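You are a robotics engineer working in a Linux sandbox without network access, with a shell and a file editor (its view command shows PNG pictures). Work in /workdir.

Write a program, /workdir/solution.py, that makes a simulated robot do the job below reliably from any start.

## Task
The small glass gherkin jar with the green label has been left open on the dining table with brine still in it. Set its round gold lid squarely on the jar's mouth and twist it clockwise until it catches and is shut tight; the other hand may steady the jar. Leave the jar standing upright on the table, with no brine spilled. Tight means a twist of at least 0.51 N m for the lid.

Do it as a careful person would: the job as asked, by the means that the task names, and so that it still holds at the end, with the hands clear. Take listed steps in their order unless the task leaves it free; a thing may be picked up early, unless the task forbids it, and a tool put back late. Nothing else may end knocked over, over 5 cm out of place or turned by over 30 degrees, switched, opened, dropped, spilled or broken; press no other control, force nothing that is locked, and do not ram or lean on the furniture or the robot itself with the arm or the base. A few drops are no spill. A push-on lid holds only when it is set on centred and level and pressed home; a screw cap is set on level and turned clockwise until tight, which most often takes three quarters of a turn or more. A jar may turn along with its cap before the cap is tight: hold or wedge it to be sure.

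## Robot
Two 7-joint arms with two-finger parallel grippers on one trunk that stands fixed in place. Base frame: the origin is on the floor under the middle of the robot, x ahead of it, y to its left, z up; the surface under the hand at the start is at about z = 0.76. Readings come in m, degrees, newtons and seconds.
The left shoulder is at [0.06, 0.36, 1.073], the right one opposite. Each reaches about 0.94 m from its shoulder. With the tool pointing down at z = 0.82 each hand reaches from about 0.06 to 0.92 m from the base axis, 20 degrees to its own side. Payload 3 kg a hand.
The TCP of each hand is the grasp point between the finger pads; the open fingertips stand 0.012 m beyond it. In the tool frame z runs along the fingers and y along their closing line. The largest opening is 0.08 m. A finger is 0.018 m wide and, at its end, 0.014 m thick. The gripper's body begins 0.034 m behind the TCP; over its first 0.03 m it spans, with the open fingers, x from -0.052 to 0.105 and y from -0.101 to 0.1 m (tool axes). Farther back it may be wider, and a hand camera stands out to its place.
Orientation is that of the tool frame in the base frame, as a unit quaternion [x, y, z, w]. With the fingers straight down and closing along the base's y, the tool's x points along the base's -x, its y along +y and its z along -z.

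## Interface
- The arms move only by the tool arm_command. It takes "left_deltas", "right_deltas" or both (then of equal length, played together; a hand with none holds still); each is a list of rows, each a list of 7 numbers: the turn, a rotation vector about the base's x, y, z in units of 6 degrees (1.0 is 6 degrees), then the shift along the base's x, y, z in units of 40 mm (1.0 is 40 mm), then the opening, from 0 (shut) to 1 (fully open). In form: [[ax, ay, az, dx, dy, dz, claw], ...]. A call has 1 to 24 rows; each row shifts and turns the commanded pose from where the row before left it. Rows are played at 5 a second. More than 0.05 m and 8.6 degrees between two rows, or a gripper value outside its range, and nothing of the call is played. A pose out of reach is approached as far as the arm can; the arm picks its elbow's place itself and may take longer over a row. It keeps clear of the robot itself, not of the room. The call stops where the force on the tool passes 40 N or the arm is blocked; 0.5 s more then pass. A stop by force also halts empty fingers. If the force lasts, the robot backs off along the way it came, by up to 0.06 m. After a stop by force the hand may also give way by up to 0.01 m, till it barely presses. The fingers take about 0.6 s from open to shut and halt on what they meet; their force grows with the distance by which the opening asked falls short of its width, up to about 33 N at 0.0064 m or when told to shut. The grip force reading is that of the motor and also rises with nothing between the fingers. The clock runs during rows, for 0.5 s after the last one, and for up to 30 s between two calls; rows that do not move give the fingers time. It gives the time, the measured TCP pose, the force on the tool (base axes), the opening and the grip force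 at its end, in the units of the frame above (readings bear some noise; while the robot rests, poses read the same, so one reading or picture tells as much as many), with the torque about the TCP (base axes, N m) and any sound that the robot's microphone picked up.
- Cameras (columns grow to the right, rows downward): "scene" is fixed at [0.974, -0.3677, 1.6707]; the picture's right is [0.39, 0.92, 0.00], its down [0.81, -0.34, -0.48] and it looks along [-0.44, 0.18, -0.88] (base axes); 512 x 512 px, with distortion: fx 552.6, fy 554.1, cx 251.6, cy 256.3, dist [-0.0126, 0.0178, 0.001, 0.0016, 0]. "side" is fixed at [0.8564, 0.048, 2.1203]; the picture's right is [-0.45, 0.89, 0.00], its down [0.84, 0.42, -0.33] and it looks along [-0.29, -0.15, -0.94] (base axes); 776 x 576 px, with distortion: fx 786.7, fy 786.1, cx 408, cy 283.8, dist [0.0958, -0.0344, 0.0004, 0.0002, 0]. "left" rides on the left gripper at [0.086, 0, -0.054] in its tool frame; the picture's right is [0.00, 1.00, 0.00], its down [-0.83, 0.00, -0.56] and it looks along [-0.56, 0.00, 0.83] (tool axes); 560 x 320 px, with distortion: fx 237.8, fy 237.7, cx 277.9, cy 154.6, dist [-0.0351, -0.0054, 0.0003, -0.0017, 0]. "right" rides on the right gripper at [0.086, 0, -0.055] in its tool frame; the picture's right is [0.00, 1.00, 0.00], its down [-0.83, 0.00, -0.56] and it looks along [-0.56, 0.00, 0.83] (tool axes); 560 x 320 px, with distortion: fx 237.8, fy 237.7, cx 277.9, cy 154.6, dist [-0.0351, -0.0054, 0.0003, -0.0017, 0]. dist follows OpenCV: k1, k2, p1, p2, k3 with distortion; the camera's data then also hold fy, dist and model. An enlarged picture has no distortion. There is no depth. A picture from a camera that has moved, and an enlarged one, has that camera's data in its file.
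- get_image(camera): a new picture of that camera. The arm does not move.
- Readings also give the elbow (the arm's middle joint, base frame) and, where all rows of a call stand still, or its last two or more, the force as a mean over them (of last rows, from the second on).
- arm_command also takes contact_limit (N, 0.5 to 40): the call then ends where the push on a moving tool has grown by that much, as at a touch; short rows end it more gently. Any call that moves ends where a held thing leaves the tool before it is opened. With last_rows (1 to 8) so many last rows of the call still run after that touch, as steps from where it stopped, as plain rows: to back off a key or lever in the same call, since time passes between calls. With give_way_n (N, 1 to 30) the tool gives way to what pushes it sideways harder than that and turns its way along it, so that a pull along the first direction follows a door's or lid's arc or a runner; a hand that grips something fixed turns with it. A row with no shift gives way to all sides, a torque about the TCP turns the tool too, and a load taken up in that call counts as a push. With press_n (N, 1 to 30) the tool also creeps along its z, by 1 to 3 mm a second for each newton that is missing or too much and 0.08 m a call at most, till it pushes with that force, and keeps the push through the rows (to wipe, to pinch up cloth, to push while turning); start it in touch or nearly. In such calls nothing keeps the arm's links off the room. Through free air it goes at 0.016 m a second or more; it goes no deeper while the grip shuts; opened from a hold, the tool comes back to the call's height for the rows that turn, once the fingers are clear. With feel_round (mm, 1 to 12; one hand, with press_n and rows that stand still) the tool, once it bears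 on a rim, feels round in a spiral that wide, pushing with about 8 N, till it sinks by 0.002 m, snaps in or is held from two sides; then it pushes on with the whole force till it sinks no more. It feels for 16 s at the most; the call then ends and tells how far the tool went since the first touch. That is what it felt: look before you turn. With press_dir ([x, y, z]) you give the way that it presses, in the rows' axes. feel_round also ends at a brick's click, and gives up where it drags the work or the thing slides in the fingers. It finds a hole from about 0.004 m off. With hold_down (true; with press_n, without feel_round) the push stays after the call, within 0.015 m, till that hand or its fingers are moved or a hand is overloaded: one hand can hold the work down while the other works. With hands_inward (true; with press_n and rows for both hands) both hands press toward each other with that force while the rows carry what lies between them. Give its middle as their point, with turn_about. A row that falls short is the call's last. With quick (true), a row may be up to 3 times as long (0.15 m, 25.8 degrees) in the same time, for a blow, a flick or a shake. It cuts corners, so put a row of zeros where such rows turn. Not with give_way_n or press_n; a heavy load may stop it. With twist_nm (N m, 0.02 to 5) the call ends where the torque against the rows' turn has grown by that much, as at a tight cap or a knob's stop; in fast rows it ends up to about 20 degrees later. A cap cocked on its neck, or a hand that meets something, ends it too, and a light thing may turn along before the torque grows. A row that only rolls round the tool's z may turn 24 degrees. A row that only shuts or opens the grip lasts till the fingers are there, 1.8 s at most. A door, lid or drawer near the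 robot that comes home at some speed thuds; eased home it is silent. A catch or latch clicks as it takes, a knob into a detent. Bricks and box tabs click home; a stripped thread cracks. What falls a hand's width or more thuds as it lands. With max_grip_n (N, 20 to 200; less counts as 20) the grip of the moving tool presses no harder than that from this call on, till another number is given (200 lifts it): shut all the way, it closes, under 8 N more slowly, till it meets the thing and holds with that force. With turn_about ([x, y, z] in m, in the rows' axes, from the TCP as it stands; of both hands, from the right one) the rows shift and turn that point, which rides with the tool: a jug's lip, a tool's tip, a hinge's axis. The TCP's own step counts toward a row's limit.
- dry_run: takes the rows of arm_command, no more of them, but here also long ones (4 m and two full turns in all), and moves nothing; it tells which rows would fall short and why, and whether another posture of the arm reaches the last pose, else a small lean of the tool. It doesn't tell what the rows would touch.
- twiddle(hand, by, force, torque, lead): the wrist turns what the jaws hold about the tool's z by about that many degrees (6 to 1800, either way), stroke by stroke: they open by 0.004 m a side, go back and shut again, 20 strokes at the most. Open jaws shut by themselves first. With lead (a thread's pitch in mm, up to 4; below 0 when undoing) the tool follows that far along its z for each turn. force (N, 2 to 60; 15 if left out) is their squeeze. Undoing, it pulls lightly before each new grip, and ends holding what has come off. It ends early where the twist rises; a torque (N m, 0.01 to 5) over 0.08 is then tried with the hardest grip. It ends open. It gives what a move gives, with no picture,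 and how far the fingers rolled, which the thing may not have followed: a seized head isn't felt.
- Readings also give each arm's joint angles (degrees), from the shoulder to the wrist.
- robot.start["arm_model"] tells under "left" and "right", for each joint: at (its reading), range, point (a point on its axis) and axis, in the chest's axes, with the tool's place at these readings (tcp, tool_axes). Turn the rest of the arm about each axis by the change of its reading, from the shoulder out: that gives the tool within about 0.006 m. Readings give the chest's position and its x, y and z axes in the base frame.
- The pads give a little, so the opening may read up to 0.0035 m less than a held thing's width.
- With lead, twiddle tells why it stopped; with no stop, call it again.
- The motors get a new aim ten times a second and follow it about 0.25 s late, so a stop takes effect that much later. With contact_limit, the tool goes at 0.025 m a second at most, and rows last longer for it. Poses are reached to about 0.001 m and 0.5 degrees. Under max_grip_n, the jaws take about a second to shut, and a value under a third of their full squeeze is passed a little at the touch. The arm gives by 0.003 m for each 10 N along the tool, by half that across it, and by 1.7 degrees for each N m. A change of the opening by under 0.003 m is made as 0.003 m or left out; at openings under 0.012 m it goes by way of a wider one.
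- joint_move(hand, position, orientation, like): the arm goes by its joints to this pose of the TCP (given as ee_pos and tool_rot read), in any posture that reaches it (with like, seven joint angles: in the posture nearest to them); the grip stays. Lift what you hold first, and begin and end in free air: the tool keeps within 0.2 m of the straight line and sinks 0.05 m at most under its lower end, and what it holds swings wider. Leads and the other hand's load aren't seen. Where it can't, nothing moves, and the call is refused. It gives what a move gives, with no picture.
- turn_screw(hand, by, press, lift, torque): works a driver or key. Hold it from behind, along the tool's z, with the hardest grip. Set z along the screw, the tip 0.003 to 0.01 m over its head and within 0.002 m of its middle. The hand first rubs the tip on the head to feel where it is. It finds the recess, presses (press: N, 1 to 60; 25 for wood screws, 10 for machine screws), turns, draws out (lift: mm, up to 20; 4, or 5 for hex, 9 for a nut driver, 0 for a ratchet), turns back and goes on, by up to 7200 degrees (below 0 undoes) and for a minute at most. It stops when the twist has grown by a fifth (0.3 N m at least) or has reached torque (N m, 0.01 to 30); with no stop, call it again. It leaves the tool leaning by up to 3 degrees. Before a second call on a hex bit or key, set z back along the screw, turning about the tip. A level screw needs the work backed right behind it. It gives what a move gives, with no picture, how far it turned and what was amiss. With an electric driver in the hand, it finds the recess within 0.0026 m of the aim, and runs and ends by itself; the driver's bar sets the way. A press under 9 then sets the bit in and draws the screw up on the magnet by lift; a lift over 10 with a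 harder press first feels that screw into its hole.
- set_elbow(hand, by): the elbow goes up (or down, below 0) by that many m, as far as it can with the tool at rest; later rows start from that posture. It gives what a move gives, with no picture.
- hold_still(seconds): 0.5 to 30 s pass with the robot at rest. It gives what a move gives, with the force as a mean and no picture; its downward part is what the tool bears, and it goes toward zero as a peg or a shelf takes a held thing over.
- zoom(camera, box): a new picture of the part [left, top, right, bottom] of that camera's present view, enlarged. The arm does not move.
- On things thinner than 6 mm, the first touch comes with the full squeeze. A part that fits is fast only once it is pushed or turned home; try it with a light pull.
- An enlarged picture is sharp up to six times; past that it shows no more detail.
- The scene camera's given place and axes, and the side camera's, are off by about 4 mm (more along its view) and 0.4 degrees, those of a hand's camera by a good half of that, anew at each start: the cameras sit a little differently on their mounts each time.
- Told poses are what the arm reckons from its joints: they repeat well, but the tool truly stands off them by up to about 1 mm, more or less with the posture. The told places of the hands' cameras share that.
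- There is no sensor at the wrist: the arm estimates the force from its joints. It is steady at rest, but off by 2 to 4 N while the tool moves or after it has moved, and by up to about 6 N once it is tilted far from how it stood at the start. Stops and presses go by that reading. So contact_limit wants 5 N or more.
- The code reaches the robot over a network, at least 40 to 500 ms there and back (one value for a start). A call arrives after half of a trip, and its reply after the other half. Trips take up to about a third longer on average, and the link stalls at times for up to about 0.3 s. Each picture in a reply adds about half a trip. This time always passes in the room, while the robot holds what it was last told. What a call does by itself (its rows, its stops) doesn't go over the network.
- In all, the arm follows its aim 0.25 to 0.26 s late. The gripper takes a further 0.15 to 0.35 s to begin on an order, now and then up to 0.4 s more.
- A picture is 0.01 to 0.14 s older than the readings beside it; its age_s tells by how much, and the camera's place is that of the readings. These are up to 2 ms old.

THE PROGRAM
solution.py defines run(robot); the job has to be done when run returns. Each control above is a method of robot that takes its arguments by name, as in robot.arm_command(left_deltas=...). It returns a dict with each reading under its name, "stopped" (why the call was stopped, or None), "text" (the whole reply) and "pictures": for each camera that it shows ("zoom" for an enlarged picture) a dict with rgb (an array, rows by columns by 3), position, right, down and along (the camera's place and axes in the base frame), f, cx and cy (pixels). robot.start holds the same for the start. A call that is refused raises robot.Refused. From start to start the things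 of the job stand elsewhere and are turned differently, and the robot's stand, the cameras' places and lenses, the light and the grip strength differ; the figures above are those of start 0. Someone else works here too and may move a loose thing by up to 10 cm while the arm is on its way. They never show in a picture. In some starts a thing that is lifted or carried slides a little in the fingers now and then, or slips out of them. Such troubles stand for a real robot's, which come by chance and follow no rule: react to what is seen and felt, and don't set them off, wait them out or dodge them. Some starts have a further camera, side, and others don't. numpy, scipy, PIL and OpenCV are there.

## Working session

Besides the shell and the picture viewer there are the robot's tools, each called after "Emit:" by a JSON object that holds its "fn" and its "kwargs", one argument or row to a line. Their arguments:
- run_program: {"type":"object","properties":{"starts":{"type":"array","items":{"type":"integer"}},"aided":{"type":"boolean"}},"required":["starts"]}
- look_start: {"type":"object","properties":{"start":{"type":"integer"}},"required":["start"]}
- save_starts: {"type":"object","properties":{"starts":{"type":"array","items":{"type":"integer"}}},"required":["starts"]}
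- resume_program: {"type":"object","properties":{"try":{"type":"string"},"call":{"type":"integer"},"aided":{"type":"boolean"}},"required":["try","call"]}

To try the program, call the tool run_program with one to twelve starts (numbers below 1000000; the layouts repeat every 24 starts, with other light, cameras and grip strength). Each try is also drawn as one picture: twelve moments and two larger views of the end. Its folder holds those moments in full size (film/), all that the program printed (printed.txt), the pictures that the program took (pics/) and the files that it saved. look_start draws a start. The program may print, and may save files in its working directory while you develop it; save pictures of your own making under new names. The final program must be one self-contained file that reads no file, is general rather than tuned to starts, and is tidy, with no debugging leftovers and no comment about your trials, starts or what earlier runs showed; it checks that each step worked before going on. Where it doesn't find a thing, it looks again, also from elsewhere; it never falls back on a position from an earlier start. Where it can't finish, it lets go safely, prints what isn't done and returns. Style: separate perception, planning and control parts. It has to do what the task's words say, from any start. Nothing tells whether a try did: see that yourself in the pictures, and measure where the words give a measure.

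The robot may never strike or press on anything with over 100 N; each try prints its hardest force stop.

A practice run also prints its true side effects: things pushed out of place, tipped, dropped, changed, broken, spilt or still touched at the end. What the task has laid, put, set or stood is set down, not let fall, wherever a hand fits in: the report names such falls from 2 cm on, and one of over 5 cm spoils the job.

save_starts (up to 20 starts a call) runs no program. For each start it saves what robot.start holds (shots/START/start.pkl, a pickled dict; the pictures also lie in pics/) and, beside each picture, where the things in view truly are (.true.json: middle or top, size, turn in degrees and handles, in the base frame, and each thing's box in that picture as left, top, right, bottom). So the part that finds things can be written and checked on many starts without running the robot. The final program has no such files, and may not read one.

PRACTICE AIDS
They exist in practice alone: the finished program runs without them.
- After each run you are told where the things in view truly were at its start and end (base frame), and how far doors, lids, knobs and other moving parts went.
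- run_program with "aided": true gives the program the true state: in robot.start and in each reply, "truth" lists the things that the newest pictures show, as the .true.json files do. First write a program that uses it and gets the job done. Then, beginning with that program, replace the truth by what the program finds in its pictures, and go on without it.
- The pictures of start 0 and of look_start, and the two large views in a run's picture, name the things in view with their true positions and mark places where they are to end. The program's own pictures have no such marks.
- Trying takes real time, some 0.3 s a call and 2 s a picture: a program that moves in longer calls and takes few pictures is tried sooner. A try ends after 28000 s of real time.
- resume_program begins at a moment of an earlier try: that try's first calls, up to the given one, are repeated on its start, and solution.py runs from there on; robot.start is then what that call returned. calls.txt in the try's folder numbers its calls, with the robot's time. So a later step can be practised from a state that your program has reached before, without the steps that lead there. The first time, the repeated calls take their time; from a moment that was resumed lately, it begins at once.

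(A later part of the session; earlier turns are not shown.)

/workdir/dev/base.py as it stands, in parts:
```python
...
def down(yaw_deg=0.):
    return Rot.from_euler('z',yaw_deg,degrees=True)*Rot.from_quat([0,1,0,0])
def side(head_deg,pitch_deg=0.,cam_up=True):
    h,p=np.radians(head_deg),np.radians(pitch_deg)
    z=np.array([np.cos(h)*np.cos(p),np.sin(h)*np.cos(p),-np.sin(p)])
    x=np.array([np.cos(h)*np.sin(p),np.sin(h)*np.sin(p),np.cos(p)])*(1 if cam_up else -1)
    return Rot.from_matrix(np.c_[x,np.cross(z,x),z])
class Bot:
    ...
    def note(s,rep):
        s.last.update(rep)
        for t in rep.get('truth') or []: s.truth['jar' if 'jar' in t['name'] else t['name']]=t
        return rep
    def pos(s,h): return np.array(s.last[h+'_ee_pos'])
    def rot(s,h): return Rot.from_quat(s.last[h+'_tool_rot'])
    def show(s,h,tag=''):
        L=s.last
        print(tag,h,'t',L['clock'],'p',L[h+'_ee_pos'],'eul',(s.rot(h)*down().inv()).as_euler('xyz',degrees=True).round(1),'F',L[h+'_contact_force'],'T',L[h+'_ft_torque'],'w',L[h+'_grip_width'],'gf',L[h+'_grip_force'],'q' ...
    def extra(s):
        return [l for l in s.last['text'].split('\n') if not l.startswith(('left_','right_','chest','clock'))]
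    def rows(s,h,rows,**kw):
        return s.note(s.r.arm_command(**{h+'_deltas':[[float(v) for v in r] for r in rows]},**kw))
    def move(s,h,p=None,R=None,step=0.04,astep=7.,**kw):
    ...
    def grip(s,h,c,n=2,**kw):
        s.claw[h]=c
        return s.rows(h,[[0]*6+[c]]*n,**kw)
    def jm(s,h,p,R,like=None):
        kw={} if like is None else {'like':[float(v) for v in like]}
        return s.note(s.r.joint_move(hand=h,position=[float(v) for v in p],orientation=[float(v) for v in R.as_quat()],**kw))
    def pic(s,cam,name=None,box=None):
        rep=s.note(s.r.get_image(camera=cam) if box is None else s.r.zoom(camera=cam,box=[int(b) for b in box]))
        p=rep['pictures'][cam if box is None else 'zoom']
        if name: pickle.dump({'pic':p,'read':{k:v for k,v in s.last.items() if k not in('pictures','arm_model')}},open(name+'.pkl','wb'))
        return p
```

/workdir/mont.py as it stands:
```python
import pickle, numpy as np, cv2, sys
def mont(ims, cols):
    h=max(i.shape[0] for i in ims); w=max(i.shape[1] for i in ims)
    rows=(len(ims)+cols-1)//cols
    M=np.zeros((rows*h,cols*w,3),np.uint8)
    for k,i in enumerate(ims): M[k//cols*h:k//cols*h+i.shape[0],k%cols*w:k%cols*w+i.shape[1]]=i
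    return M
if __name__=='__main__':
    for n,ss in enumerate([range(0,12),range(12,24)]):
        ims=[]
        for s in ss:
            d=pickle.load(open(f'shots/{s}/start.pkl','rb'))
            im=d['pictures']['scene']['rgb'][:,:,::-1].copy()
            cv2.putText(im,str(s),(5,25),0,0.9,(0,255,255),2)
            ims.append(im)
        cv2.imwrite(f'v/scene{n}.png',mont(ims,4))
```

```bash
cd /workdir; cat > dev/e3.py <<'E'
def run(robot):
    b=Bot(robot)
    b.move('left',[0.55,0.10,1.05],down(0))
    # right camera looks along +y at the left hand
    Rr=side(90,-34+34,True)
    for R in [side(90,0,True)]:
        try:
            b.jm('right',[0.55,-0.16,1.17],R); b.show('right')
        except Exception as e: print(e)
    b.move('right',[0.55,-0.16,1.15])
    for k,yaw in enumerate([0,-45,-90,90]):
        b.move('left',[0.55,0.10,1.03],down(yaw)); b.show('left')
        b.pic('right','full%d'%k)
        b.pic('right','z%d'%k,[170,0,390,200])
E
cat dev/base.py dev/e3.py > solution.py
cat > dev/kin.py <<'E'
import numpy as np
from scipy.spatial.transform import Rotation as Rot
def rodr(a,t):
    K=np.array([[0,-a[2],a[1]],[a[2],0,-a[0]],[-a[1],a[0],0]])
    return np.eye(3)+np.sin(t)*K+(1-np.cos(t))*K@K
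class Arm:
    def __init__(s,start,h):
        m=start['arm_model'][h]; s.c=np.array(start['chest position'])
        s.at=np.array(m['at']); s.rng=np.array(m['range']); s.pt=np.array(m['point'])+s.c; s.ax=np.array(m['axis']); s.ax/=np.linalg.norm(s.ax,axis=1)[:,None]
        s.tcp=np.array(m['tcp'])+s.c; s.R0=Rot.from_matrix(np.array(m['tool_axes']).T).as_matrix()
    def fk(s,q):
        R=np.eye(3); t=np.zeros(3); P=[];A=[]
        for i in range(7):
            P.append(R@s.pt[i]+t); A.append(R@s.ax[i])
            Ri=rodr(s.ax[i],np.radians(q[i]-s.at[i]))
            t=t+R@(s.pt[i]-Ri@s.pt[i]); R=R@Ri
        return R@s.tcp+t,R@s.R0,np.array(P),np.array(A)
    def ik(s,p,R,q0,margin=3,it=60):
        q=np.array(q0,float); R=R.as_matrix(); lo,hi=s.rng[:,0]+margin,s.rng[:,1]-margin
        for _ in range(it):
            pp,RR,P,A=s.fk(q)
            e=np.r_[p-pp,0.3*Rot.from_matrix(R@RR.T).as_rotvec()]
            if np.linalg.norm(e)<3e-4: return q
            J=np.r_[np.cross(A,pp-P).T,0.3*A.T]
            dq=J.T@np.linalg.solve(J@J.T+1e-4*np.eye(6),e)
            blk=((q<=lo)&(dq<0))|((q>=hi)&(dq>0))
            if blk.any():
                J[:,blk]=0; dq=J.T@np.linalg.solve(J@J.T+1e-4*np.eye(6),e)
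            dq=np.degrees(dq); dq*=min(1,20/max(1e-9,np.abs(dq).max()))
            q=np.clip(q+dq,lo,hi)
        return None
E
cat > k1.py <<'E'
import sys; sys.path.insert(0,'dev')
from base import *; from kin import *
d=pickle.load(open('shots/7/start.pkl','rb'))
A=Arm(d,'right'); rng=np.random.default_rng(0)
for xy in [(0.6,0.0),(0.65,-0.1),(0.75,-0.12),(0.64,-0.46),(0.865,0.055)]:
  for head in [-45,0,30,45,60,75,90,120]:
    best=None
    for k in range(25):
        q=A.ik(np.r_[xy,0.82],side(head,0),rng.uniform(A.rng[:,0],A.rng[:,1])*0.7)
        if q is None: continue
        P=A.fk(q)[2]
        m=np.minimum(q-A.rng[:,0],A.rng[:,1]-q).min()
        if P[3][2]<0.9 or P[4][2]<0.83: continue
        if best is None or m>best[0]: best=(m,q,P)
    if best: print(xy,head,'m%.0f'%best[0],best[1].round(0),'elbow',best[2][3].round(2),'wrist',best[2][4].round(2))
E
time python3 k1.py
```

```text
(0.6, 0.0) -45 m40 [ 45.  59.   9.  88. -90. 100. -33.] elbow [ 0.27 -0.13  1.17] wrist [0.42 0.11 0.89]
(0.6, 0.0) 0 m45 [  82.   54.  -37.  115. -117.   57.   -0.] elbow [ 0.15 -0.08  1.21] wrist [ 0.39 -0.    0.91]
(0.6, 0.0) 30 m13 [-37.  85.  60. 122. 151.  61. -58.] elbow [ 0.36 -0.49  1.06] wrist [ 0.46 -0.17  0.87]
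(0.6, 0.0) 45 m21 [-26.  64.  51. 120. 143.  56. -30.] elbow [ 0.36 -0.44  1.16] wrist [ 0.49 -0.18  0.9 ]
(0.6, 0.0) 60 m39 [-23.  60.  46. 117. 124.  51. -12.] elbow [ 0.36 -0.42  1.18] wrist [ 0.51 -0.19  0.91]
(0.6, 0.0) 75 m48 [  4.  47.  16. 114. 116.  70.  13.] elbow [ 0.34 -0.32  1.23] wrist [ 0.53 -0.19  0.91]
(0.6, 0.0) 90 m50 [ 15.  49.   2. 106. 104.  82.  23.] elbow [ 0.34 -0.28  1.22] wrist [ 0.57 -0.21  0.9 ]
(0.6, 0.0) 120 m35 [ 2. 64. 17. 81. 65. 90. 39.] elbow [ 0.38 -0.32  1.14] wrist [ 0.66 -0.21  0.89]
(0.65, -0.1) -45 m41 [ 65.  58. -26.  98. -75.  73. -30.] elbow [ 0.22 -0.1   1.18] wrist [0.47 0.02 0.9 ]
(0.65, -0.1) 0 m35 [  78.   57.  -44.  119. -129.   54.   13.] elbow [ 0.18 -0.08  1.19] wrist [ 0.44 -0.08  0.91]
(0.65, -0.1) 30 m10 [ -87.  -83.  121.  124. -154.   66.   57.] elbow [ 0.11 -0.04  1.07] wrist [ 0.43 -0.14  0.87]
(0.65, -0.1) 45 m26 [ 138.  -71. -124.  117.  127.   44.  -25.] elbow [ 0.34 -0.52  1.13] wrist [ 0.53 -0.27  0.9 ]
(0.65, -0.1) 60 m45 [-13.  48.  24. 116. 119.  65.   6.] elbow [ 0.35 -0.39  1.23] wrist [ 0.54 -0.27  0.91]
(0.65, -0.1) 75 m50 [ 14.  48.  -6. 111. 114.  85.  22.] elbow [ 0.34 -0.3   1.23] wrist [ 0.56 -0.29  0.9 ]
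(0.65, -0.1) 90 m42 [ 30.  57. -28. 101. 113. 104.  31.] elbow [ 0.34 -0.24  1.18] wrist [ 0.6  -0.31  0.9 ]
(0.65, -0.1) 120 m30 [  5.  69.  -1.  68.  71. 107.  40.] elbow [ 0.38 -0.33  1.11] wrist [ 0.7  -0.31  0.89]
(0.75, -0.12) -45 m37 [ 35.  62.  -1.  81. -97.  83. -37.] elbow [ 0.32 -0.18  1.15] wrist [ 0.57 -0.01  0.89]
(0.75, -0.12) 0 m30 [-113.  -66.  134.  101. -134.   46.   15.] elbow [ 0.24 -0.1   1.15] wrist [ 0.54 -0.1   0.91]
(0.75, -0.12) 30 m21 [-38.  78.  57. 101. 141.  43. -35.] elbow [ 0.35 -0.5   1.1 ] wrist [ 0.6  -0.27  0.89]
(0.75, -0.12) 45 m36 [-25.  63.  41. 100. 125.  47.  -4.] elbow [ 0.36 -0.44  1.16] wrist [ 0.61 -0.27  0.91]
(0.75, -0.12) 60 m43 [-10.  56.  21.  96. 113.  61.  18.] elbow [ 0.37 -0.38  1.18] wrist [ 0.62 -0.29  0.9 ]
(0.75, -0.12) 75 m40 [ 16.  59. -14.  89. 116.  87.  34.] elbow [ 0.37 -0.29  1.17] wrist [ 0.65 -0.31  0.89]
(0.75, -0.12) 90 m32 [ 12.  67. -14.  74. 103.  95.  41.] elbow [ 0.38 -0.31  1.12] wrist [ 0.69 -0.33  0.89]
(0.64, -0.46) -45 m45 [  35.   45.  -28.  127. -119.   67.   -1.] elbow [ 0.31 -0.24  1.25] wrist [ 0.49 -0.31  0.91]
(0.64, -0.46) 0 m25 [  95.  -73. -124.  130.  139.   54.  -43.] elbow [ 0.16 -0.67  1.12] wrist [ 0.43 -0.52  0.88]
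(0.64, -0.46) 30 m45 [-69.  54.  43. 124. 106.  55.   0.] elbow [ 0.21 -0.61  1.21] wrist [ 0.46 -0.56  0.91]
(0.64, -0.46) 45 m50 [-11.  46. -18. 119. 114.  95.  20.] elbow [ 0.33 -0.44  1.24] wrist [ 0.47 -0.58  0.9 ]
(0.64, -0.46) 60 m49 [-17.  50. -15. 109.  98.  99.  24.] elbow [ 0.33 -0.46  1.22] wrist [ 0.51 -0.62  0.9 ]
(0.64, -0.46) 75 m45 [-28.  54.  -4.  96.  78. 100.  28.] elbow [ 0.33 -0.51  1.19] wrist [ 0.55 -0.65  0.9 ]
(0.64, -0.46) 90 m37 [-31.  62.   1.  81.  64. 107.  33.] elbow [ 0.33 -0.52  1.15] wrist [ 0.59 -0.67  0.89]
(0.865, 0.055) 0 m8 [  23.   91.   25.   30. -151.   45.  -49.] elbow [ 0.34 -0.2   0.99] wrist [ 0.66 -0.01  0.88]
(0.865, 0.055) 30 m7 [  42.   92.  -46.   31. -157.   26.   25.] elbow [ 0.33 -0.19  1.  ] wrist [ 0.67 -0.02  0.9 ]
(0.865, 0.055) 45 m8 [ 16.  91.  34.  29. 116.  27.  24.] elbow [ 0.35 -0.23  1.  ] wrist [ 0.69 -0.07  0.9 ]
real	0m11.633s
user	0m11.600s
sys	0m0.084s
```

Emit:
{"fn": "run_program", "kwargs": {
  "starts": [7]
}}

```text
start 7: the program ran to its end; ended at 18 s after 16 calls; force stops 0; side effects: none; picture: runs/005_start7/film.png
truly, at the start (base frame, m): finished gherkins jar middle [0.59, -0.109, 0.814], turned 73.0 degrees; lid middle [0.608, 0.057, 0.767], turned -45.0 degrees
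truly, at the end (base frame, m): finished gherkins jar middle [0.59, -0.109, 0.814], turned 73.0 degrees; lid middle [0.608, 0.057, 0.767], turned -45.0 degrees
 right t 3.9 p [0.55, -0.16, 1.1697] eul [90. 90.  0.] F [2.9, -3.6, 0.4] T [-0.34, -0.13, 0.23] w 0.08 gf 0.1 q [6.5, -2.9, -7.4, 130.6, 89.2, 90.5, 52.2] stop None
 left t 5.5 p [0.5503, 0.101, 1.0301] eul [-0.1  0.1  0.1] F [-1.3, 0.4, 0.0] T [0.03, -0.13, 0.11] w 0.08 gf 0.1 q [21.9, 3.6, 6.0, 120.4, -0.4, 56.1, 28.2] stop None
 left t 7.8 p [0.5508, 0.0997, 1.0299] eul [ -0.2   0.2 -45.2] F [0.1, 0.6, -0.7] T [-0.04, 0.17, -0.21] w 0.08 gf 0.0 q [20.4, 3.8, 7.6, 120.1, -0.4, 56.2, -17.0] stop None
 left t 10.1 p [0.5504, 0.0997, 1.0299] eul [  0.   -0.3 -90.3] F [-1.4, 1.0, -0.5] T [-0.02, -0.16, 0.02] w 0.08 gf 0.1 q [18.9, 3.6, 9.1, 120.5, -0.3, 55.8, -62.1] stop None
 left t 17.3 p [0.5494, 0.099, 1.0295] eul [ 0.   0.2 90.3] F [-1.8, 1.0, 0.9] T [-0.06, -0.26, -0.11] w 0.08 gf 0.2 q [-50.6, 46.6, 92.6, 116.9, -49.1, 73.5, -208.5] stop None
```

```bash
cd /workdir; python3 -c "
import pickle,cv2
from mont import mont
ims=[]
for k in range(4):
    p=pickle.load(open(f'runs/005_start7/z{k}.pkl','rb'))['pic']; ims.append(p['rgb'][:,:,::-1])
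print({a:(b.shape if a=='rgb' else b) for a,b in p.items()})
cv2.imwrite('v/hand.png',mont(ims,2))
"
```

```text
{'position': array([ 0.5498, -0.215 ,  1.2359]), 'right': array([1.    , 0.002 , 0.0037]), 'down': array([ 0.0041, -0.5618, -0.8273]), 'along': array([ 4.000e-04,  8.273e-01, -5.618e-01]), 'f': 368.8, 'cx': 275.7, 'cy': 246.9, 'age_s': 0.053, 'rgb': (318, 560, 3)}
```

View /workdir/v/hand.png

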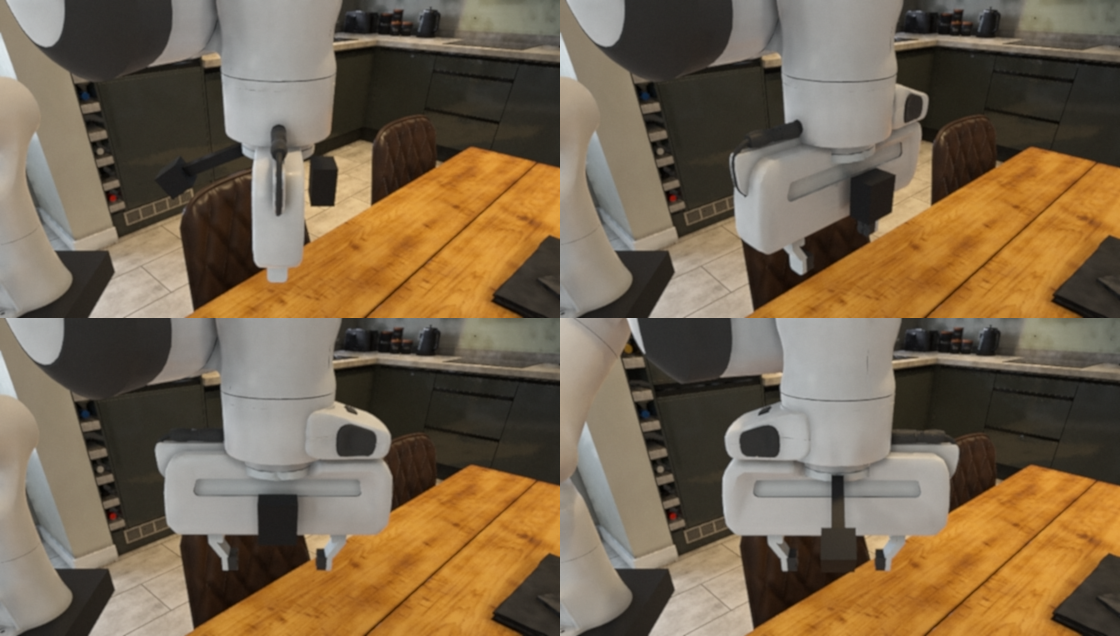

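```bash
cd /workdir; cat > dev/e4.py <<'E'
import warnings; warnings.simplefilter('ignore')
def run(robot):
    b=Bot(robot)
    def tr():
        b.pic('scene'); print('   ',[(t['centre'],t['yaw'],t['tilt']) for t in b.last['truth']])
    def brief(tag):
        L=b.last; print(tag,'p',L['left_ee_pos'],'yaw',(b.rot('left')*down().inv()).as_euler('xyz',degrees=True).round(1)[2],'F',L['left_contact_force'],'T',L['left_ft_torque'][2],'| R',L['right_contact_force'],L['right_ft_torque'][2],b.extra()[1:])
    jar=np.array(b.truth['jar']['centre']); lid=np.array(b.truth['lid']['centre'])
    H=75; d=np.array([np.cos(np.radians(H)),np.sin(np.radians(H)),0])
    g=np.r_[jar[:2],0.823]-0.004*d
    h='right'
    b.jm(h,g-0.09*d+0.12*Z,side(H),like=[5,45,10,115,110,70,15]); b.show(h); b.pic(h,'side_hi')
    b.move(h,g-0.09*d,side(H),step=0.02); b.show(h); b.pic(h,'side_lo')
    b.move(h,g,side(H),step=0.005,contact_limit=8); b.show(h); tr()
    b.grip(h,0); b.show(h,'hold'); tr(); b.pic(h,'side_held')
    h='left'; Y=H-180
    b.move(h,[lid[0],lid[1],0.93],down(Y)); b.show(h); b.pic(h,'lid_hi')
    b.move(h,[lid[0],lid[1],0.82],down(Y)); b.show(h); b.pic(h,'lid_lo')
    b.move(h,[lid[0],lid[1],0.775],down(Y),step=0.01); b.show(h)
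    b.grip(h,0); b.show(h,'grip'); b.pic(h,'lid_held')
    b.move(h,[lid[0],lid[1],0.92],down(Y))
    b.move(h,[jar[0],jar[1],0.92],down(Y)); b.show(h,'over');b.pic(h,'over_hi');b.pic('right','over_r')
    b.move(h,[jar[0],jar[1],0.893],down(Y),step=0.01); b.show(h,'over');b.pic(h,'over_lo')
    for a in [30,45,60,90,-30,-45,-60,-90]:
        r=robot.dry_run(left_deltas=[[0,0,0,0,0,-0.5,0],[0,0,a/6,0,0,0,0]]); print(a,r['text'][:250])
    b.move(h,[jar[0],jar[1],0.893],down(Y+35)); b.show(h,'over')
    b.move(h,[jar[0],jar[1],0.865],step=0.003,contact_limit=6); brief('touch')
    b.rows(h,[[0]*7]*5,press_n=10); brief('press'); tr()
    b.pic('right','seated_r')
    for i in range(6):
        b.rows(h,[[0,0,-5/6,0,0,0,0]]*14,press_n=8,twist_nm=0.7); brief('turn'); tr()
        if b.last['stopped']: break
        b.grip(h,1,1); b.move(h,None,down(Y+35)); b.grip(h,0,1); brief('regrip')
    b.note(robot.hold_still(seconds=0.5)); brief('still')
    for i in range(6):
        b.rows(h,[[0,0,-2/6,0,0,0,0]]*2); brief('more'); tr()
    b.grip(h,1); brief('open'); b.move(h,b.pos(h)+0.1*Z)
    b.pic('right','done_r')
    h='right'; b.grip(h,1); b.move(h,b.pos(h)-0.09*d,step=0.02); b.move(h,b.pos(h)+0.1*Z)
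E
cat dev/base.py dev/e4.py > solution.py
```

```text
(no output)
```

Emit:
{"fn": "run_program", "kwargs": {
  "starts": [7],
  "aided": true
}}

```text
start 7: the program ran to its end; ended at 103 s after 84 calls; force stops 0; side effects: none; picture: runs/006_start7/film.png
truly, at the start (base frame, m): finished gherkins jar middle [0.59, -0.109, 0.814], turned 73.0 degrees; lid middle [0.608, 0.057, 0.767], turned -45.0 degrees
truly, at the end (base frame, m): finished gherkins jar middle [0.59, -0.109, 0.814], turned 70.0 degrees; lid middle [0.59, -0.109, 0.865], turned -21.0 degrees
F [-1.7, -0.1, 0.2] T -0.06 | R [1.9, -3.5, 1.8] 0.35 []
turn p [0.5892, -0.1102, 0.8735] yaw -139.8 F [-5.1, 0.8, 8.2] T 0.06 | R [5.7, -3.6, 1.4] 0.18 []
    [([0.59, -0.109, 0.814], 73.0, 0), ([0.591, -0.109, 0.867], 144.0, 0)]
regrip p [0.5893, -0.1099, 0.8688] yaw -70.1 F [-1.3, -0.3, 0.1] T -0.03 | R [1.3, -6.6, 1.6] -0.02 []
turn p [0.5897, -0.1104, 0.8683] yaw -139.9 F [-3.8, 1.5, 7.4] T 0.08 | R [4.8, -6.7, 0.2] 0.22 []
    [([0.59, -0.11, 0.814], 73.0, 0), ([0.591, -0.11, 0.866], 74.0, 0)]
regrip p [0.5892, -0.1095, 0.8642] yaw -70.2 F [-2.9, 1.0, 4.3] T -0.09 | R [2.7, -5.3, 1.3] 0.41 []
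turn p [0.5899, -0.1107, 0.8637] yaw -140.2 F [-6.1, 2.3, 9.3] T -0.05 | R [4.1, -5.9, -0.2] 0.17 []
    [([0.59, -0.11, 0.814], 72.0, 1), ([0.591, -0.11, 0.865], 4.0, 1)]
regrip p [0.5893, -0.1097, 0.8615] yaw -69.9 F [-2.9, 0.9, 4.6] T 0.02 | R [1.3, -4.0, 1.9] 0.12 []
turn p [0.5899, -0.1095, 0.8621] yaw -72.0 F [-1.8, -0.2, 0.2] T -0.13 | R [1.6, -3.5, 1.1] 0.42 ['stopped in row 2 (left hand): the torque grew by the amount asked; the commanded pose is now the measured one']
    [([0.59, -0.108, 0.814], 70.0, 0), ([0.591, -0.109, 0.865], 2.0, 0)]
regrip p [0.5898, -0.1094, 0.8613] yaw -69.6 F [0.3, 1.0, -0.5] T -0.17 | R [2.6, -5.6, 0.6] 0.33 []
still p [0.5898, -0.1094, 0.8613] yaw -69.6 F [0.2, 1.0, -0.6] T -0.15 | R [2.5, -5.8, 0.3] 0.32 []
more p [0.59, -0.1093, 0.8613] yaw -73.3 F [-0.3, 0.4, -0.4] T 0.18 | R [3.4, -4.4, -0.5] 0.18 []
    [([0.591, -0.109, 0.814], 70.0, 0), ([0.591, -0.109, 0.865], -1.0, 0)]
more p [0.5901, -0.1094, 0.8613] yaw -76.5 F [0.0, 0.7, -0.6] T 0.8 | R [0.0, -2.3, 1.8] -0.61 []
    [([0.591, -0.109, 0.814], 69.0, 0), ([0.591, -0.109, 0.865], -4.0, 0)]
more p [0.5897, -0.1093, 0.8618] yaw -80.8 F [-1.2, 0.8, 0.3] T 0.6 | R [0.4, -4.4, -0.7] -0.48 []
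    [([0.59, -0.109, 0.814], 69.0, 0), ([0.591, -0.109, 0.865], -8.0, 0)]
more p [0.5896, -0.1093, 0.8617] yaw -85.4 F [-1.5, 0.7, -0.1] T 0.11 | R [1.0, -4.9, 1.0] -0.2 []
    [([0.59, -0.109, 0.814], 70.0, 0), ([0.59, -0.109, 0.865], -13.0, 0)]
more p [0.5897, -0.109, 0.8617] yaw -89.5 F [-2.2, 1.7, 0.6] T 0.14 | R [2.5, -5.1, 0.8] -0.03 []
    [([0.59, -0.109, 0.814], 70.0, 0), ([0.591, -0.109, 0.865], -17.0, 0)]
more p [0.5897, -0.1092, 0.8617] yaw -93.7 F [-2.1, 0.7, 0.0] T 0.11 | R [2.1, -5.2, 1.0] 0.08 []
    [([0.59, -0.109, 0.814], 70.0, 0), ([0.591, -0.109, 0.865], -21.0, 0)]
open p [0.5898, -0.1091, 0.8617] yaw -93.7 F [-1.6, 1.1, -0.3] T 0.08 | R [2.6, -5.5, 0.8] 0.23 []
```

```bash
cd /workdir; head -c 6500 $(ls -d runs/* | tail -1)/printed.txt
```

```text
 right t 3.1 p [0.5657, -0.2003, 0.9431] eul [142.4  89.9  37.6] F [0.6, -5.0, 0.5] T [-0.32, -0.32, 0.23] w 0.08 gf 0.2 q [-13.6, 20.8, 9.5, 135.4, 98.0, 82.9, 23.2] stop None
 right t 5.2 p [0.566, -0.1991, 0.823] eul [124.   89.7  19.2] F [0.9, -4.2, 1.5] T [-0.4, -0.27, 0.27] w 0.08 gf 0.0 q [-13.0, 40.3, 8.4, 126.6, 96.8, 83.0, 12.3] stop None
 right t 9.6 p [0.5887, -0.1126, 0.8226] eul [ -71.1   89.7 -176.3] F [2.4, -5.5, 1.4] T [-0.4, -0.29, 0.35] w 0.08 gf 0.1 q [-7.2, 42.8, 14.1, 122.0, 105.5, 76.1, 12.9] stop None
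    [([0.59, -0.109, 0.814], 73.0, 0), ([0.608, 0.057, 0.767], -45.0, 0)]
hold right t 11.7 p [0.5886, -0.1128, 0.8226] eul [ -55.8   89.7 -161. ] F [2.2, -5.5, 1.1] T [-0.34, -0.31, 0.35] w 0.0712 gf 39.2 q [-7.2, 42.8, 14.1, 122.0, 105.5, 76.1, 12.9] stop None
    [([0.59, -0.109, 0.814], 73.0, 0), ([0.608, 0.057, 0.767], -45.0, 0)]
 left t 15.8 p [0.6081, 0.0574, 0.9307] eul [  -0.5   -0.2 -105.1] F [-2.2, 0.2, 1.0] T [-0.08, -0.24, -0.19] w 0.08 gf 0.1 q [17.7, 23.2, 12.0, 109.1, -5.9, 48.7, -72.4] stop None
 left t 17.1 p [0.6079, 0.0561, 0.8193] eul [   0.4    0.3 -104.9] F [-1.6, 0.5, 0.1] T [0.03, -0.09, -0.07] w 0.08 gf 0.1 q [19.3, 34.7, 10.0, 109.7, -10.2, 36.2, -69.2] stop None
 left t 18.9 p [0.6078, 0.0575, 0.7756] eul [   0.1   -0.1 -105. ] F [-0.1, 0.8, -0.8] T [0.04, 0.08, 0.01] w 0.08 gf 0.0 q [19.4, 40.0, 9.4, 108.5, -11.1, 32.3, -68.9] stop None
grip left t 20.8 p [0.6078, 0.0577, 0.7753] eul [   0.1   -0.1 -105. ] F [-0.8, 0.8, -1.1] T [0.06, -0.09, -0.02] w 0.06 gf 38.3 q [19.5, 40.0, 9.4, 108.4, -11.2, 32.4, -68.9] stop None
over left t 24.0 p [0.591, -0.1103, 0.919] eul [   0.    0. -105.] F [-1.9, -1.3, 0.3] T [0.12, -0.19, -0.02] w 0.06 gf 38.6 q [30.5, 38.2, 13.8, 86.7, -10.2, 56.3, -57.8] stop None
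over left t 25.5 p [0.5898, -0.1086, 0.8939] eul [   0.1   -0.1 -105. ] F [-1.4, -1.5, 1.2] T [0.24, -0.23, -0.15] w 0.06 gf 38.6 q [30.5, 39.9, 13.6, 87.9, -10.7, 53.4, -57.5] stop None
30 every row is in reach
45 every row is in reach
60 every row is in reach
90 every row is in reach
-30 every row is in reach
-45 every row is in reach
-60 every row is in reach
-90 every row is in reach
over left t 28.2 p [0.5899, -0.1094, 0.8923] eul [ -0.1   0.2 -70.4] F [-1.2, 0.7, 0.0] T [-0.17, -0.13, 0.03] w 0.06 gf 39.3 q [35.4, 39.7, 7.6, 87.5, -6.1, 53.5, -25.5] stop None
touch p [0.5898, -0.1092, 0.883] yaw -70.4 F [-1.6, 0.7, 0.8] T 0.05 | R [2.3, -4.4, 1.5] 0.37 ["stopped in row 6 (left hand): the force on the tool changed by as much as was asked; the commanded pose now lies on the row's line, as far along as the tool got"]
press p [0.5902, -0.1097, 0.8829] yaw -70.5 F [-2.4, 1.3, 9.9] T -0.01 | R [1.8, -3.8, 0.6] 0.29 []
    [([0.59, -0.109, 0.814], 73.0, 0), ([0.592, -0.111, 0.875], -10.0, 0)]
turn p [0.5893, -0.1107, 0.8828] yaw -140.4 F [-3.8, 0.0, 10.0] T -0.04 | R [1.3, -3.8, 2.6] 0.02 []
    [([0.59, -0.109, 0.814], 73.0, 0), ([0.589, -0.111, 0.875], -80.0, 1)]
regrip p [0.5897, -0.1098, 0.8786] yaw -69.9 F [-1.3, -0.7, -0.2] T -0.06 | R [3.0, -3.6, 3.1] 0.32 []
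turn p [0.5891, -0.1102, 0.8784] yaw -139.8 F [-5.7, -1.0, 8.4] T -0.12 | R [4.8, -2.4, 2.1] 0.22 []
    [([0.59, -0.109, 0.814], 73.0, 0), ([0.59, -0.109, 0.87], -148.0, 7)]
regrip p [0.5894, -0.1097, 0.8739] yaw -70.0 F [-1.7, -0.1, 0.2] T -0.06 | R [1.9, -3.5, 1.8] 0.35 []
turn p [0.5892, -0.1102, 0.8735] yaw -139.8 F [-5.1, 0.8, 8.2] T 0.06 | R [5.7, -3.6, 1.4] 0.18 []
    [([0.59, -0.109, 0.814], 73.0, 0), ([0.591, -0.109, 0.867], 144.0, 0)]
regrip p [0.5893, -0.1099, 0.8688] yaw -70.1 F [-1.3, -0.3, 0.1] T -0.03 | R [1.3, -6.6, 1.6] -0.02 []
turn p [0.5897, -0.1104, 0.8683] yaw -139.9 F [-3.8, 1.5, 7.4] T 0.08 | R [4.8, -6.7, 0.2] 0.22 []
    [([0.59, -0.11, 0.814], 73.0, 0), ([0.591, -0.11, 0.866], 74.0, 0)]
regrip p [0.5892, -0.1095, 0.8642] yaw -70.2 F [-2.9, 1.0, 4.3] T -0.09 | R [2.7, -5.3, 1.3] 0.41 []
turn p [0.5899, -0.1107, 0.8637] yaw -140.2 F [-6.1, 2.3, 9.3] T -0.05 | R [4.1, -5.9, -0.2] 0.17 []
    [([0.59, -0.11, 0.814], 72.0, 1), ([0.591, -0.11, 0.865], 4.0, 1)]
regrip p [0.5893, -0.1097, 0.8615] yaw -69.9 F [-2.9, 0.9, 4.6] T 0.02 | R [1.3, -4.0, 1.9] 0.12 []
turn p [0.5899, -0.1095, 0.8621] yaw -72.0 F [-1.8, -0.2, 0.2] T -0.13 | R [1.6, -3.5, 1.1] 0.42 ['stopped in row 2 (left hand): the torque grew by the amount asked; the commanded pose is now the measured one']
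    [([0.59, -0.108, 0.814], 70.0, 0), ([0.591, -0.109, 0.865], 2.0, 0)]
regrip p [0.5898, -0.1094, 0.8613] yaw -69.6 F [0.3, 1.0, -0.5] T -0.17 | R [2.6, -5.6, 0.6] 0.33 []
still p [0.5898, -0.1094, 0.8613] yaw -69.6 F [0.2, 1.0, -0.6] T -0.15 | R [2.5, -5.8, 0.3] 0.32 []
more p [0.59, -0.1093, 0.8613] yaw -73.3 F [-0.3, 0.4, -0.4] T 0.18 | R [3.4, -4.4, -0.5] 0.18 []
    [([0.591, -0.109, 0.814], 70.0, 0), ([0.591, -0.109, 0.865], -1.0, 0)]
more p [0.5901, -0.1094, 0.8613] yaw -76.5 F [0.0, 0.7, -0.6] T 0.8 | R [0.0, -2.3, 1.8] -0.61 []
    [([0.591, -0.109, 0.814], 69.0, 0), ([0.591, -0.109, 0.865], -4.0, 0)]
more p [0.5897, -0.1093, 0.8618] yaw -80.8 F [-1.2, 0.8, 0.3] T 0.6 | R [0.4, -4.4, -0.7] -0.48 []
    [([0.59, -0.109, 0.814], 69.0, 0), ([0.591, -0.109, 0.865], -8.0, 0)]
more p [0.5896, -0.1093, 0.8617] yaw -85.4 F [-1.5, 0.7, -0.1] T 0.11 | R [1.0, -4.9, 1.0] -0.2 []
    [([0.59, -0.109, 0.814], 70.0, 0), ([0.59, -0.109, 0.865], -13.0, 0)]
more p [0.5897, -0.109, 0.8617] yaw -89.5 F [-2.2, 1.7, 0.6] T 0.14 | R [2.5, -5.1, 0.8] -0.03 []
    [([0.59, -0.109, 0.814], 70.0, 0), ([0.591, -0.109, 0.865], -17.0, 0)]
more p [0.5897, -0.1092, 0.8617] yaw -93.7 F [-2.1, 0.7, 0.0] T 0.11 | R [2.1, -5.2, 1.0] 0.08 []
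    [([0.59, -0.109, 0.814], 70.0, 0), ([0.591, -0.109, 0.865], -21.0, 0)]
open p [0.5898, -0.1091, 0.8617] yaw -93.7 F [-1.6, 1.1, -0.3] T 0.08 | R [2.6, -5.5, 0.8] 0.23 []
```

```bash
cd /workdir; sed -n 44,62p runs/006_start7/calls.txt | tr '\n' ';'; python3 -c "
import pickle,cv2
from mont import mont
ims=[pickle.load(open(f'runs/006_start7/{k}.pkl','rb'))['pic']['rgb'][:,:,::-1] for k in 'side_hi side_lo side_held lid_hi lid_lo lid_held over_hi over_lo over_r seated_r done_r'.split()]
cv2.imwrite('v/m.png',mont(ims,3))
"
```

```text
44 49.3 s arm_command;45 51.1 s arm_command;46 55.3 s arm_command;47 55.4 s get_image;48 57.3 s arm_command;49 59.9 s arm_command;50 61.6 s arm_command;51 65.8 s arm_command;52 65.9 s get_image;53 67.8 s arm_command;54 70.4 s arm_command;55 72.2 s arm_command;56 76.0 s arm_command;57 76.0 s get_image;58 78.2 s arm_command;59 81.0 s arm_command;60 82.8 s arm_command;61 83.8 s arm_command;62 83.9 s get_image;
```

View /workdir/v/m.png

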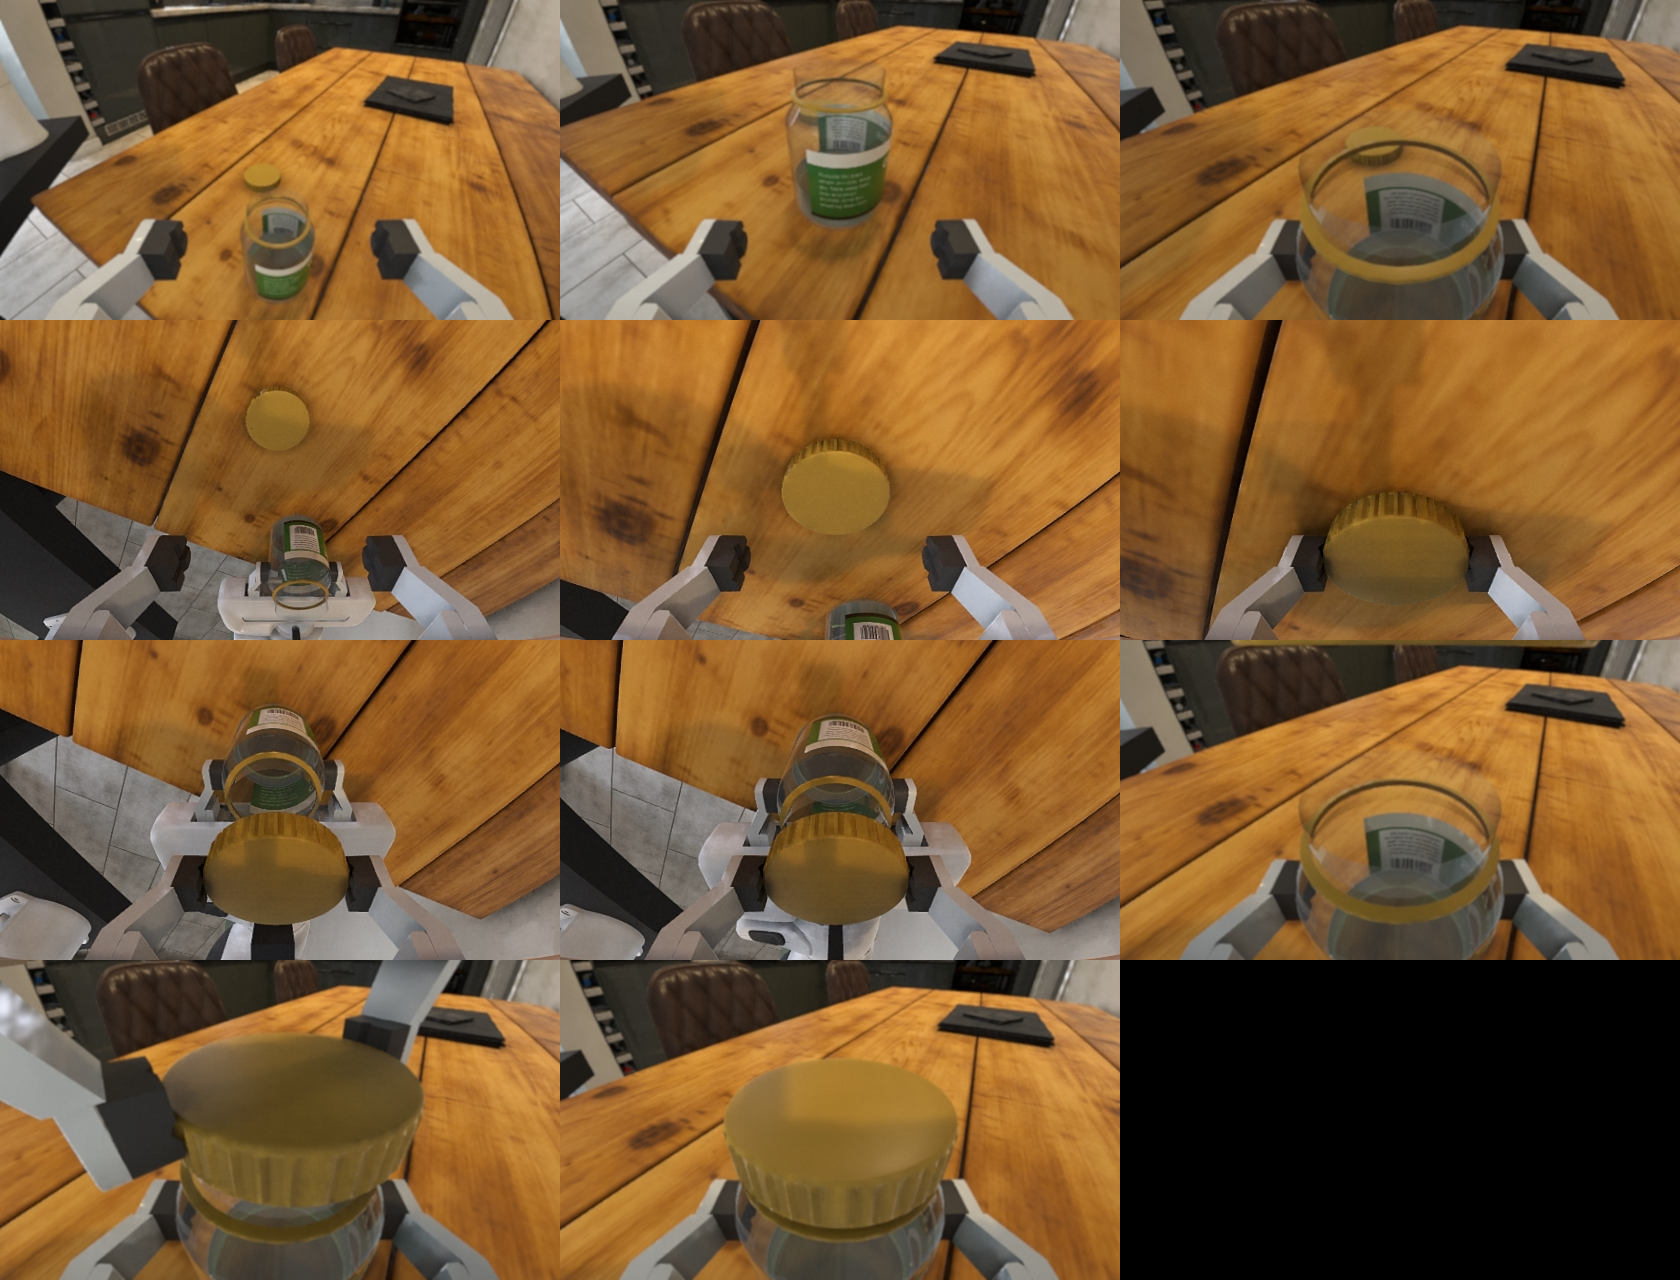

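```bash
cd /workdir; cat > dev/e5.py <<'E'
import warnings; warnings.simplefilter('ignore')
def run(robot):
    b=Bot(robot); h='left'; b.claw={'left':0,'right':0}
    def ex(): return [l for l in b.extra() if 'joints allow' not in l]
    def brief(tag):
        L=b.last; print(tag,'yaw %.1f'%(b.rot('left')*down().inv()).as_euler('xyz',degrees=True)[2],'TL',L['left_ft_torque'][2],'TR',L['right_ft_torque'][2],'yr %.1f'%np.degrees(np.arctan2(*b.rot('right').apply(Z)[[1,0]])),ex())
    b.rows(h,[[0,0,-4/6,0,0,0,0]]*16); brief('64')
    for i in range(44):
        b.rows(h,[[0,0,-0.5/6,0,0,0,0]]); brief('%.1f'%(64.5+i*.5))
    print(set(b.last.keys()))
E
cat dev/base.py dev/e5.py > solution.py
```

```text
(no output)
```

Emit:
{"fn": "resume_program", "kwargs": {
  "try": "runs/006_start7",
  "call": 55
}}

```text
start 7: the program ran to its end; ended at 111 s after 45 calls; force stops 0; side effects: finished jar is still touched; finished jar/cap is still touched; picture: runs/007_start7/film.png
truly, at the start (base frame, m): finished gherkins jar middle [0.59, -0.109, 0.814], turned 73.0 degrees; lid middle [0.608, 0.057, 0.767], turned -45.0 degrees
truly, at the end (base frame, m): finished gherkins jar middle [0.59, -0.108, 0.814], turned 73.0 degrees; lid middle [0.59, -0.109, 0.865], turned -12.0 degrees
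64 yaw -134.2 TL -0.07 TR 0.23 yr 74.7 []
64.5 yaw -134.8 TL 0.03 TR 0.27 yr 74.7 []
65.0 yaw -135.3 TL 0.01 TR 0.27 yr 74.7 []
65.5 yaw -135.8 TL 0.11 TR 0.23 yr 74.7 []
66.0 yaw -136.2 TL 0.05 TR 0.03 yr 74.6 []
66.5 yaw -136.6 TL 0.06 TR 0.13 yr 74.7 []
67.0 yaw -137.4 TL 0.13 TR 0.18 yr 74.7 []
67.5 yaw -137.8 TL 0.08 TR 0.21 yr 74.7 []
68.0 yaw -138.3 TL 0.01 TR 0.21 yr 74.8 []
68.5 yaw -138.7 TL -0.01 TR 0.12 yr 74.7 []
69.0 yaw -139.1 TL -0.05 TR 0.25 yr 74.7 []
69.5 yaw -139.8 TL -0.06 TR 0.21 yr 74.7 []
70.0 yaw -140.1 TL -0.09 TR 0.24 yr 74.7 []
70.5 yaw -140.8 TL -0.03 TR 0.21 yr 74.7 []
71.0 yaw -141.3 TL -0.03 TR 0.2 yr 74.6 []
71.5 yaw -141.7 TL -0.02 TR 0.25 yr 74.7 []
72.0 yaw -142.1 TL -0.02 TR 0.26 yr 74.7 []
72.5 yaw -142.8 TL 0.0 TR 0.27 yr 74.6 []
73.0 yaw -143.3 TL -0.06 TR 0.25 yr 74.6 []
73.5 yaw -143.7 TL -0.01 TR 0.18 yr 74.7 []
74.0 yaw -144.1 TL 0.04 TR 0.15 yr 74.6 []
74.5 yaw -144.8 TL 0.08 TR 0.21 yr 74.6 []
75.0 yaw -145.2 TL 0.14 TR 0.25 yr 74.7 []
75.5 yaw -145.7 TL 0.0 TR 0.27 yr 74.7 []
76.0 yaw -146.1 TL -0.04 TR 0.14 yr 74.7 []
76.5 yaw -146.5 TL 0.01 TR 0.12 yr 74.7 []
77.0 yaw -147.2 TL -0.04 TR 0.18 yr 74.7 []
77.5 yaw -147.7 TL -0.14 TR 0.27 yr 74.7 []
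78.0 yaw -148.1 TL -0.12 TR 0.21 yr 74.7 []
78.5 yaw -148.5 TL -0.08 TR 0.25 yr 74.7 []
79.0 yaw -149.3 TL -0.1 TR 0.02 yr 74.6 []
79.5 yaw -149.7 TL -0.09 TR 0.2 yr 74.7 []
80.0 yaw -150.2 TL -0.12 TR 0.19 yr 74.7 []
80.5 yaw -150.6 TL -0.05 TR 0.1 yr 74.7 []
81.0 yaw -151.0 TL -0.06 TR 0.14 yr 74.6 []
81.5 yaw -151.9 TL -0.03 TR 0.2 yr 74.7 []
82.0 yaw -152.3 TL -0.06 TR 0.17 yr 74.7 []
82.5 yaw -152.7 TL -0.05 TR 0.2 yr 74.6 []
83.0 yaw -153.2 TL -0.02 TR 0.22 yr 74.6 []
83.5 yaw -153.7 TL 0.0 TR 0.25 yr 74.7 []
84.0 yaw -154.0 TL -0.01 TR 0.28 yr 74.7 []
84.5 yaw -154.7 TL 0.07 TR 0.28 yr 74.7 []
85.0 yaw -155.4 TL -0.01 TR 0.16 yr 74.6 []
85.5 yaw -155.9 TL -0.07 TR 0.2 yr 74.7 []
86.0 yaw -156.3 TL 0.01 TR 0.18 yr 74.7 []
{'right_ee_pos', 'left_ee_pos', 'right_joint angles', 'left_tool_rot', 'right_ft_torque', 'left_grip_width', 'right_mean force', 'clock', 'chest axes', 'left_joint angles', 'left_ft_torque', 'stopped', 'left_grip_force', 'arm_model', 'left_mean force', 'text', 'right_grip_width', 'right_elbow', 'right_grip_force', "left joints allow a turn about the tool's z of", 'left_contact_force', 'pictures', 'chest position', 'left_elbow', 'right_contact_force', 'right_tool_rot'}
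```

```bash
cd /workdir; cat > dev/e5.py <<'E'
import warnings; warnings.simplefilter('ignore')
def run(robot):
    b=Bot(robot); h='left'; b.claw={'left':0,'right':0}
    def ex(): return [l[:70] for l in b.extra() if 'joints allow' not in l]
    def yaw(): return (b.rot('left')*down().inv()).as_euler('xyz',degrees=True)[2]
    def tr():
        b.pic('scene'); print('   ',[(t['centre'],t['yaw'],t['tilt']) for t in b.last['truth']])
    def brief(tag):
        L=b.last; print(tag,'yaw %.1f'%yaw(),'TL',L['left_ft_torque'][2],'TR',L['right_ft_torque'][2],'yr %.1f'%np.degrees(np.arctan2(*b.rot('right').apply(Z)[[1,0]])),ex())
    tr()
    for k in range(6):
        for j in range(3):
            b.rows(h,[[0,0,-1/6,0,0,0,0]]*23,twist_nm=0.25); brief('slow')
            if b.last['stopped']: break
        st=b.last['stopped']; tr()
        if st: break
        b.grip(h,1,1); b.move(h,[b.pos(h)[0],b.pos(h)[1],0.869],down(-70)); b.grip(h,0,1)
    for i in range(22):
        b.rows(h,[[0,0,-0.5/6,0,0,0,0]]); brief('%.1f'%(.5+i*.5))
    tr()
E
cat dev/base.py dev/e5.py > solution.py
```

```text
(no output)
```

Emit:
{"fn": "resume_program", "kwargs": {
  "try": "runs/006_start7",
  "call": 55,
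  "aided": true
}}

```text
start 7: the program ran to its end; ended at 95 s after 26 calls; force stops 0; side effects: finished jar is still touched; finished jar/cap is still touched; picture: runs/008_start7/film.png
truly, at the start (base frame, m): finished gherkins jar middle [0.59, -0.109, 0.814], turned 73.0 degrees; lid middle [0.608, 0.057, 0.767], turned -45.0 degrees
truly, at the end (base frame, m): finished gherkins jar middle [0.59, -0.109, 0.814], turned 72.0 degrees; lid middle [0.59, -0.109, 0.866], turned 52.0 degrees
    [([0.59, -0.109, 0.814], 73.0, 1), ([0.59, -0.109, 0.866], 74.0, 1)]
slow yaw -81.8 TL -0.11 TR 0.28 yr 74.4 ['stopped in row 13 (left hand): the torque grew by the amount asked; th']
    [([0.59, -0.109, 0.814], 73.0, 1), ([0.59, -0.108, 0.866], 62.0, 1)]
0.5 yaw -82.1 TL 0.03 TR 0.21 yr 74.3 []
1.0 yaw -82.5 TL 0.04 TR 0.17 yr 74.2 []
1.5 yaw -82.8 TL 0.14 TR 0.11 yr 74.1 []
2.0 yaw -83.2 TL 0.14 TR 0.09 yr 74.2 []
2.5 yaw -83.8 TL 0.09 TR 0.14 yr 74.1 []
3.0 yaw -84.2 TL 0.08 TR 0.14 yr 74.1 []
3.5 yaw -85.1 TL 0.16 TR 0.15 yr 74.0 []
4.0 yaw -85.3 TL 0.12 TR 0.14 yr 74.2 []
4.5 yaw -85.9 TL 0.07 TR 0.15 yr 74.2 []
5.0 yaw -86.3 TL 0.07 TR 0.18 yr 74.0 []
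5.5 yaw -86.7 TL 0.07 TR 0.18 yr 74.2 []
6.0 yaw -87.5 TL 0.05 TR 0.15 yr 74.2 []
6.5 yaw -87.9 TL 0.03 TR 0.17 yr 74.2 []
7.0 yaw -88.4 TL 0.04 TR 0.17 yr 74.2 []
7.5 yaw -88.9 TL 0.03 TR 0.05 yr 74.1 []
8.0 yaw -89.4 TL 0.02 TR 0.08 yr 74.2 []
8.5 yaw -90.0 TL -0.05 TR 0.02 yr 74.3 []
9.0 yaw -90.5 TL -0.11 TR 0.05 yr 74.4 []
9.5 yaw -91.0 TL -0.05 TR 0.1 yr 74.4 []
10.0 yaw -91.6 TL 0.02 TR 0.19 yr 74.3 []
10.5 yaw -91.9 TL 0.1 TR 0.19 yr 74.3 []
11.0 yaw -92.5 TL -0.09 TR 0.19 yr 74.3 []
    [([0.59, -0.109, 0.814], 72.0, 1), ([0.59, -0.109, 0.866], 52.0, 0)]
```

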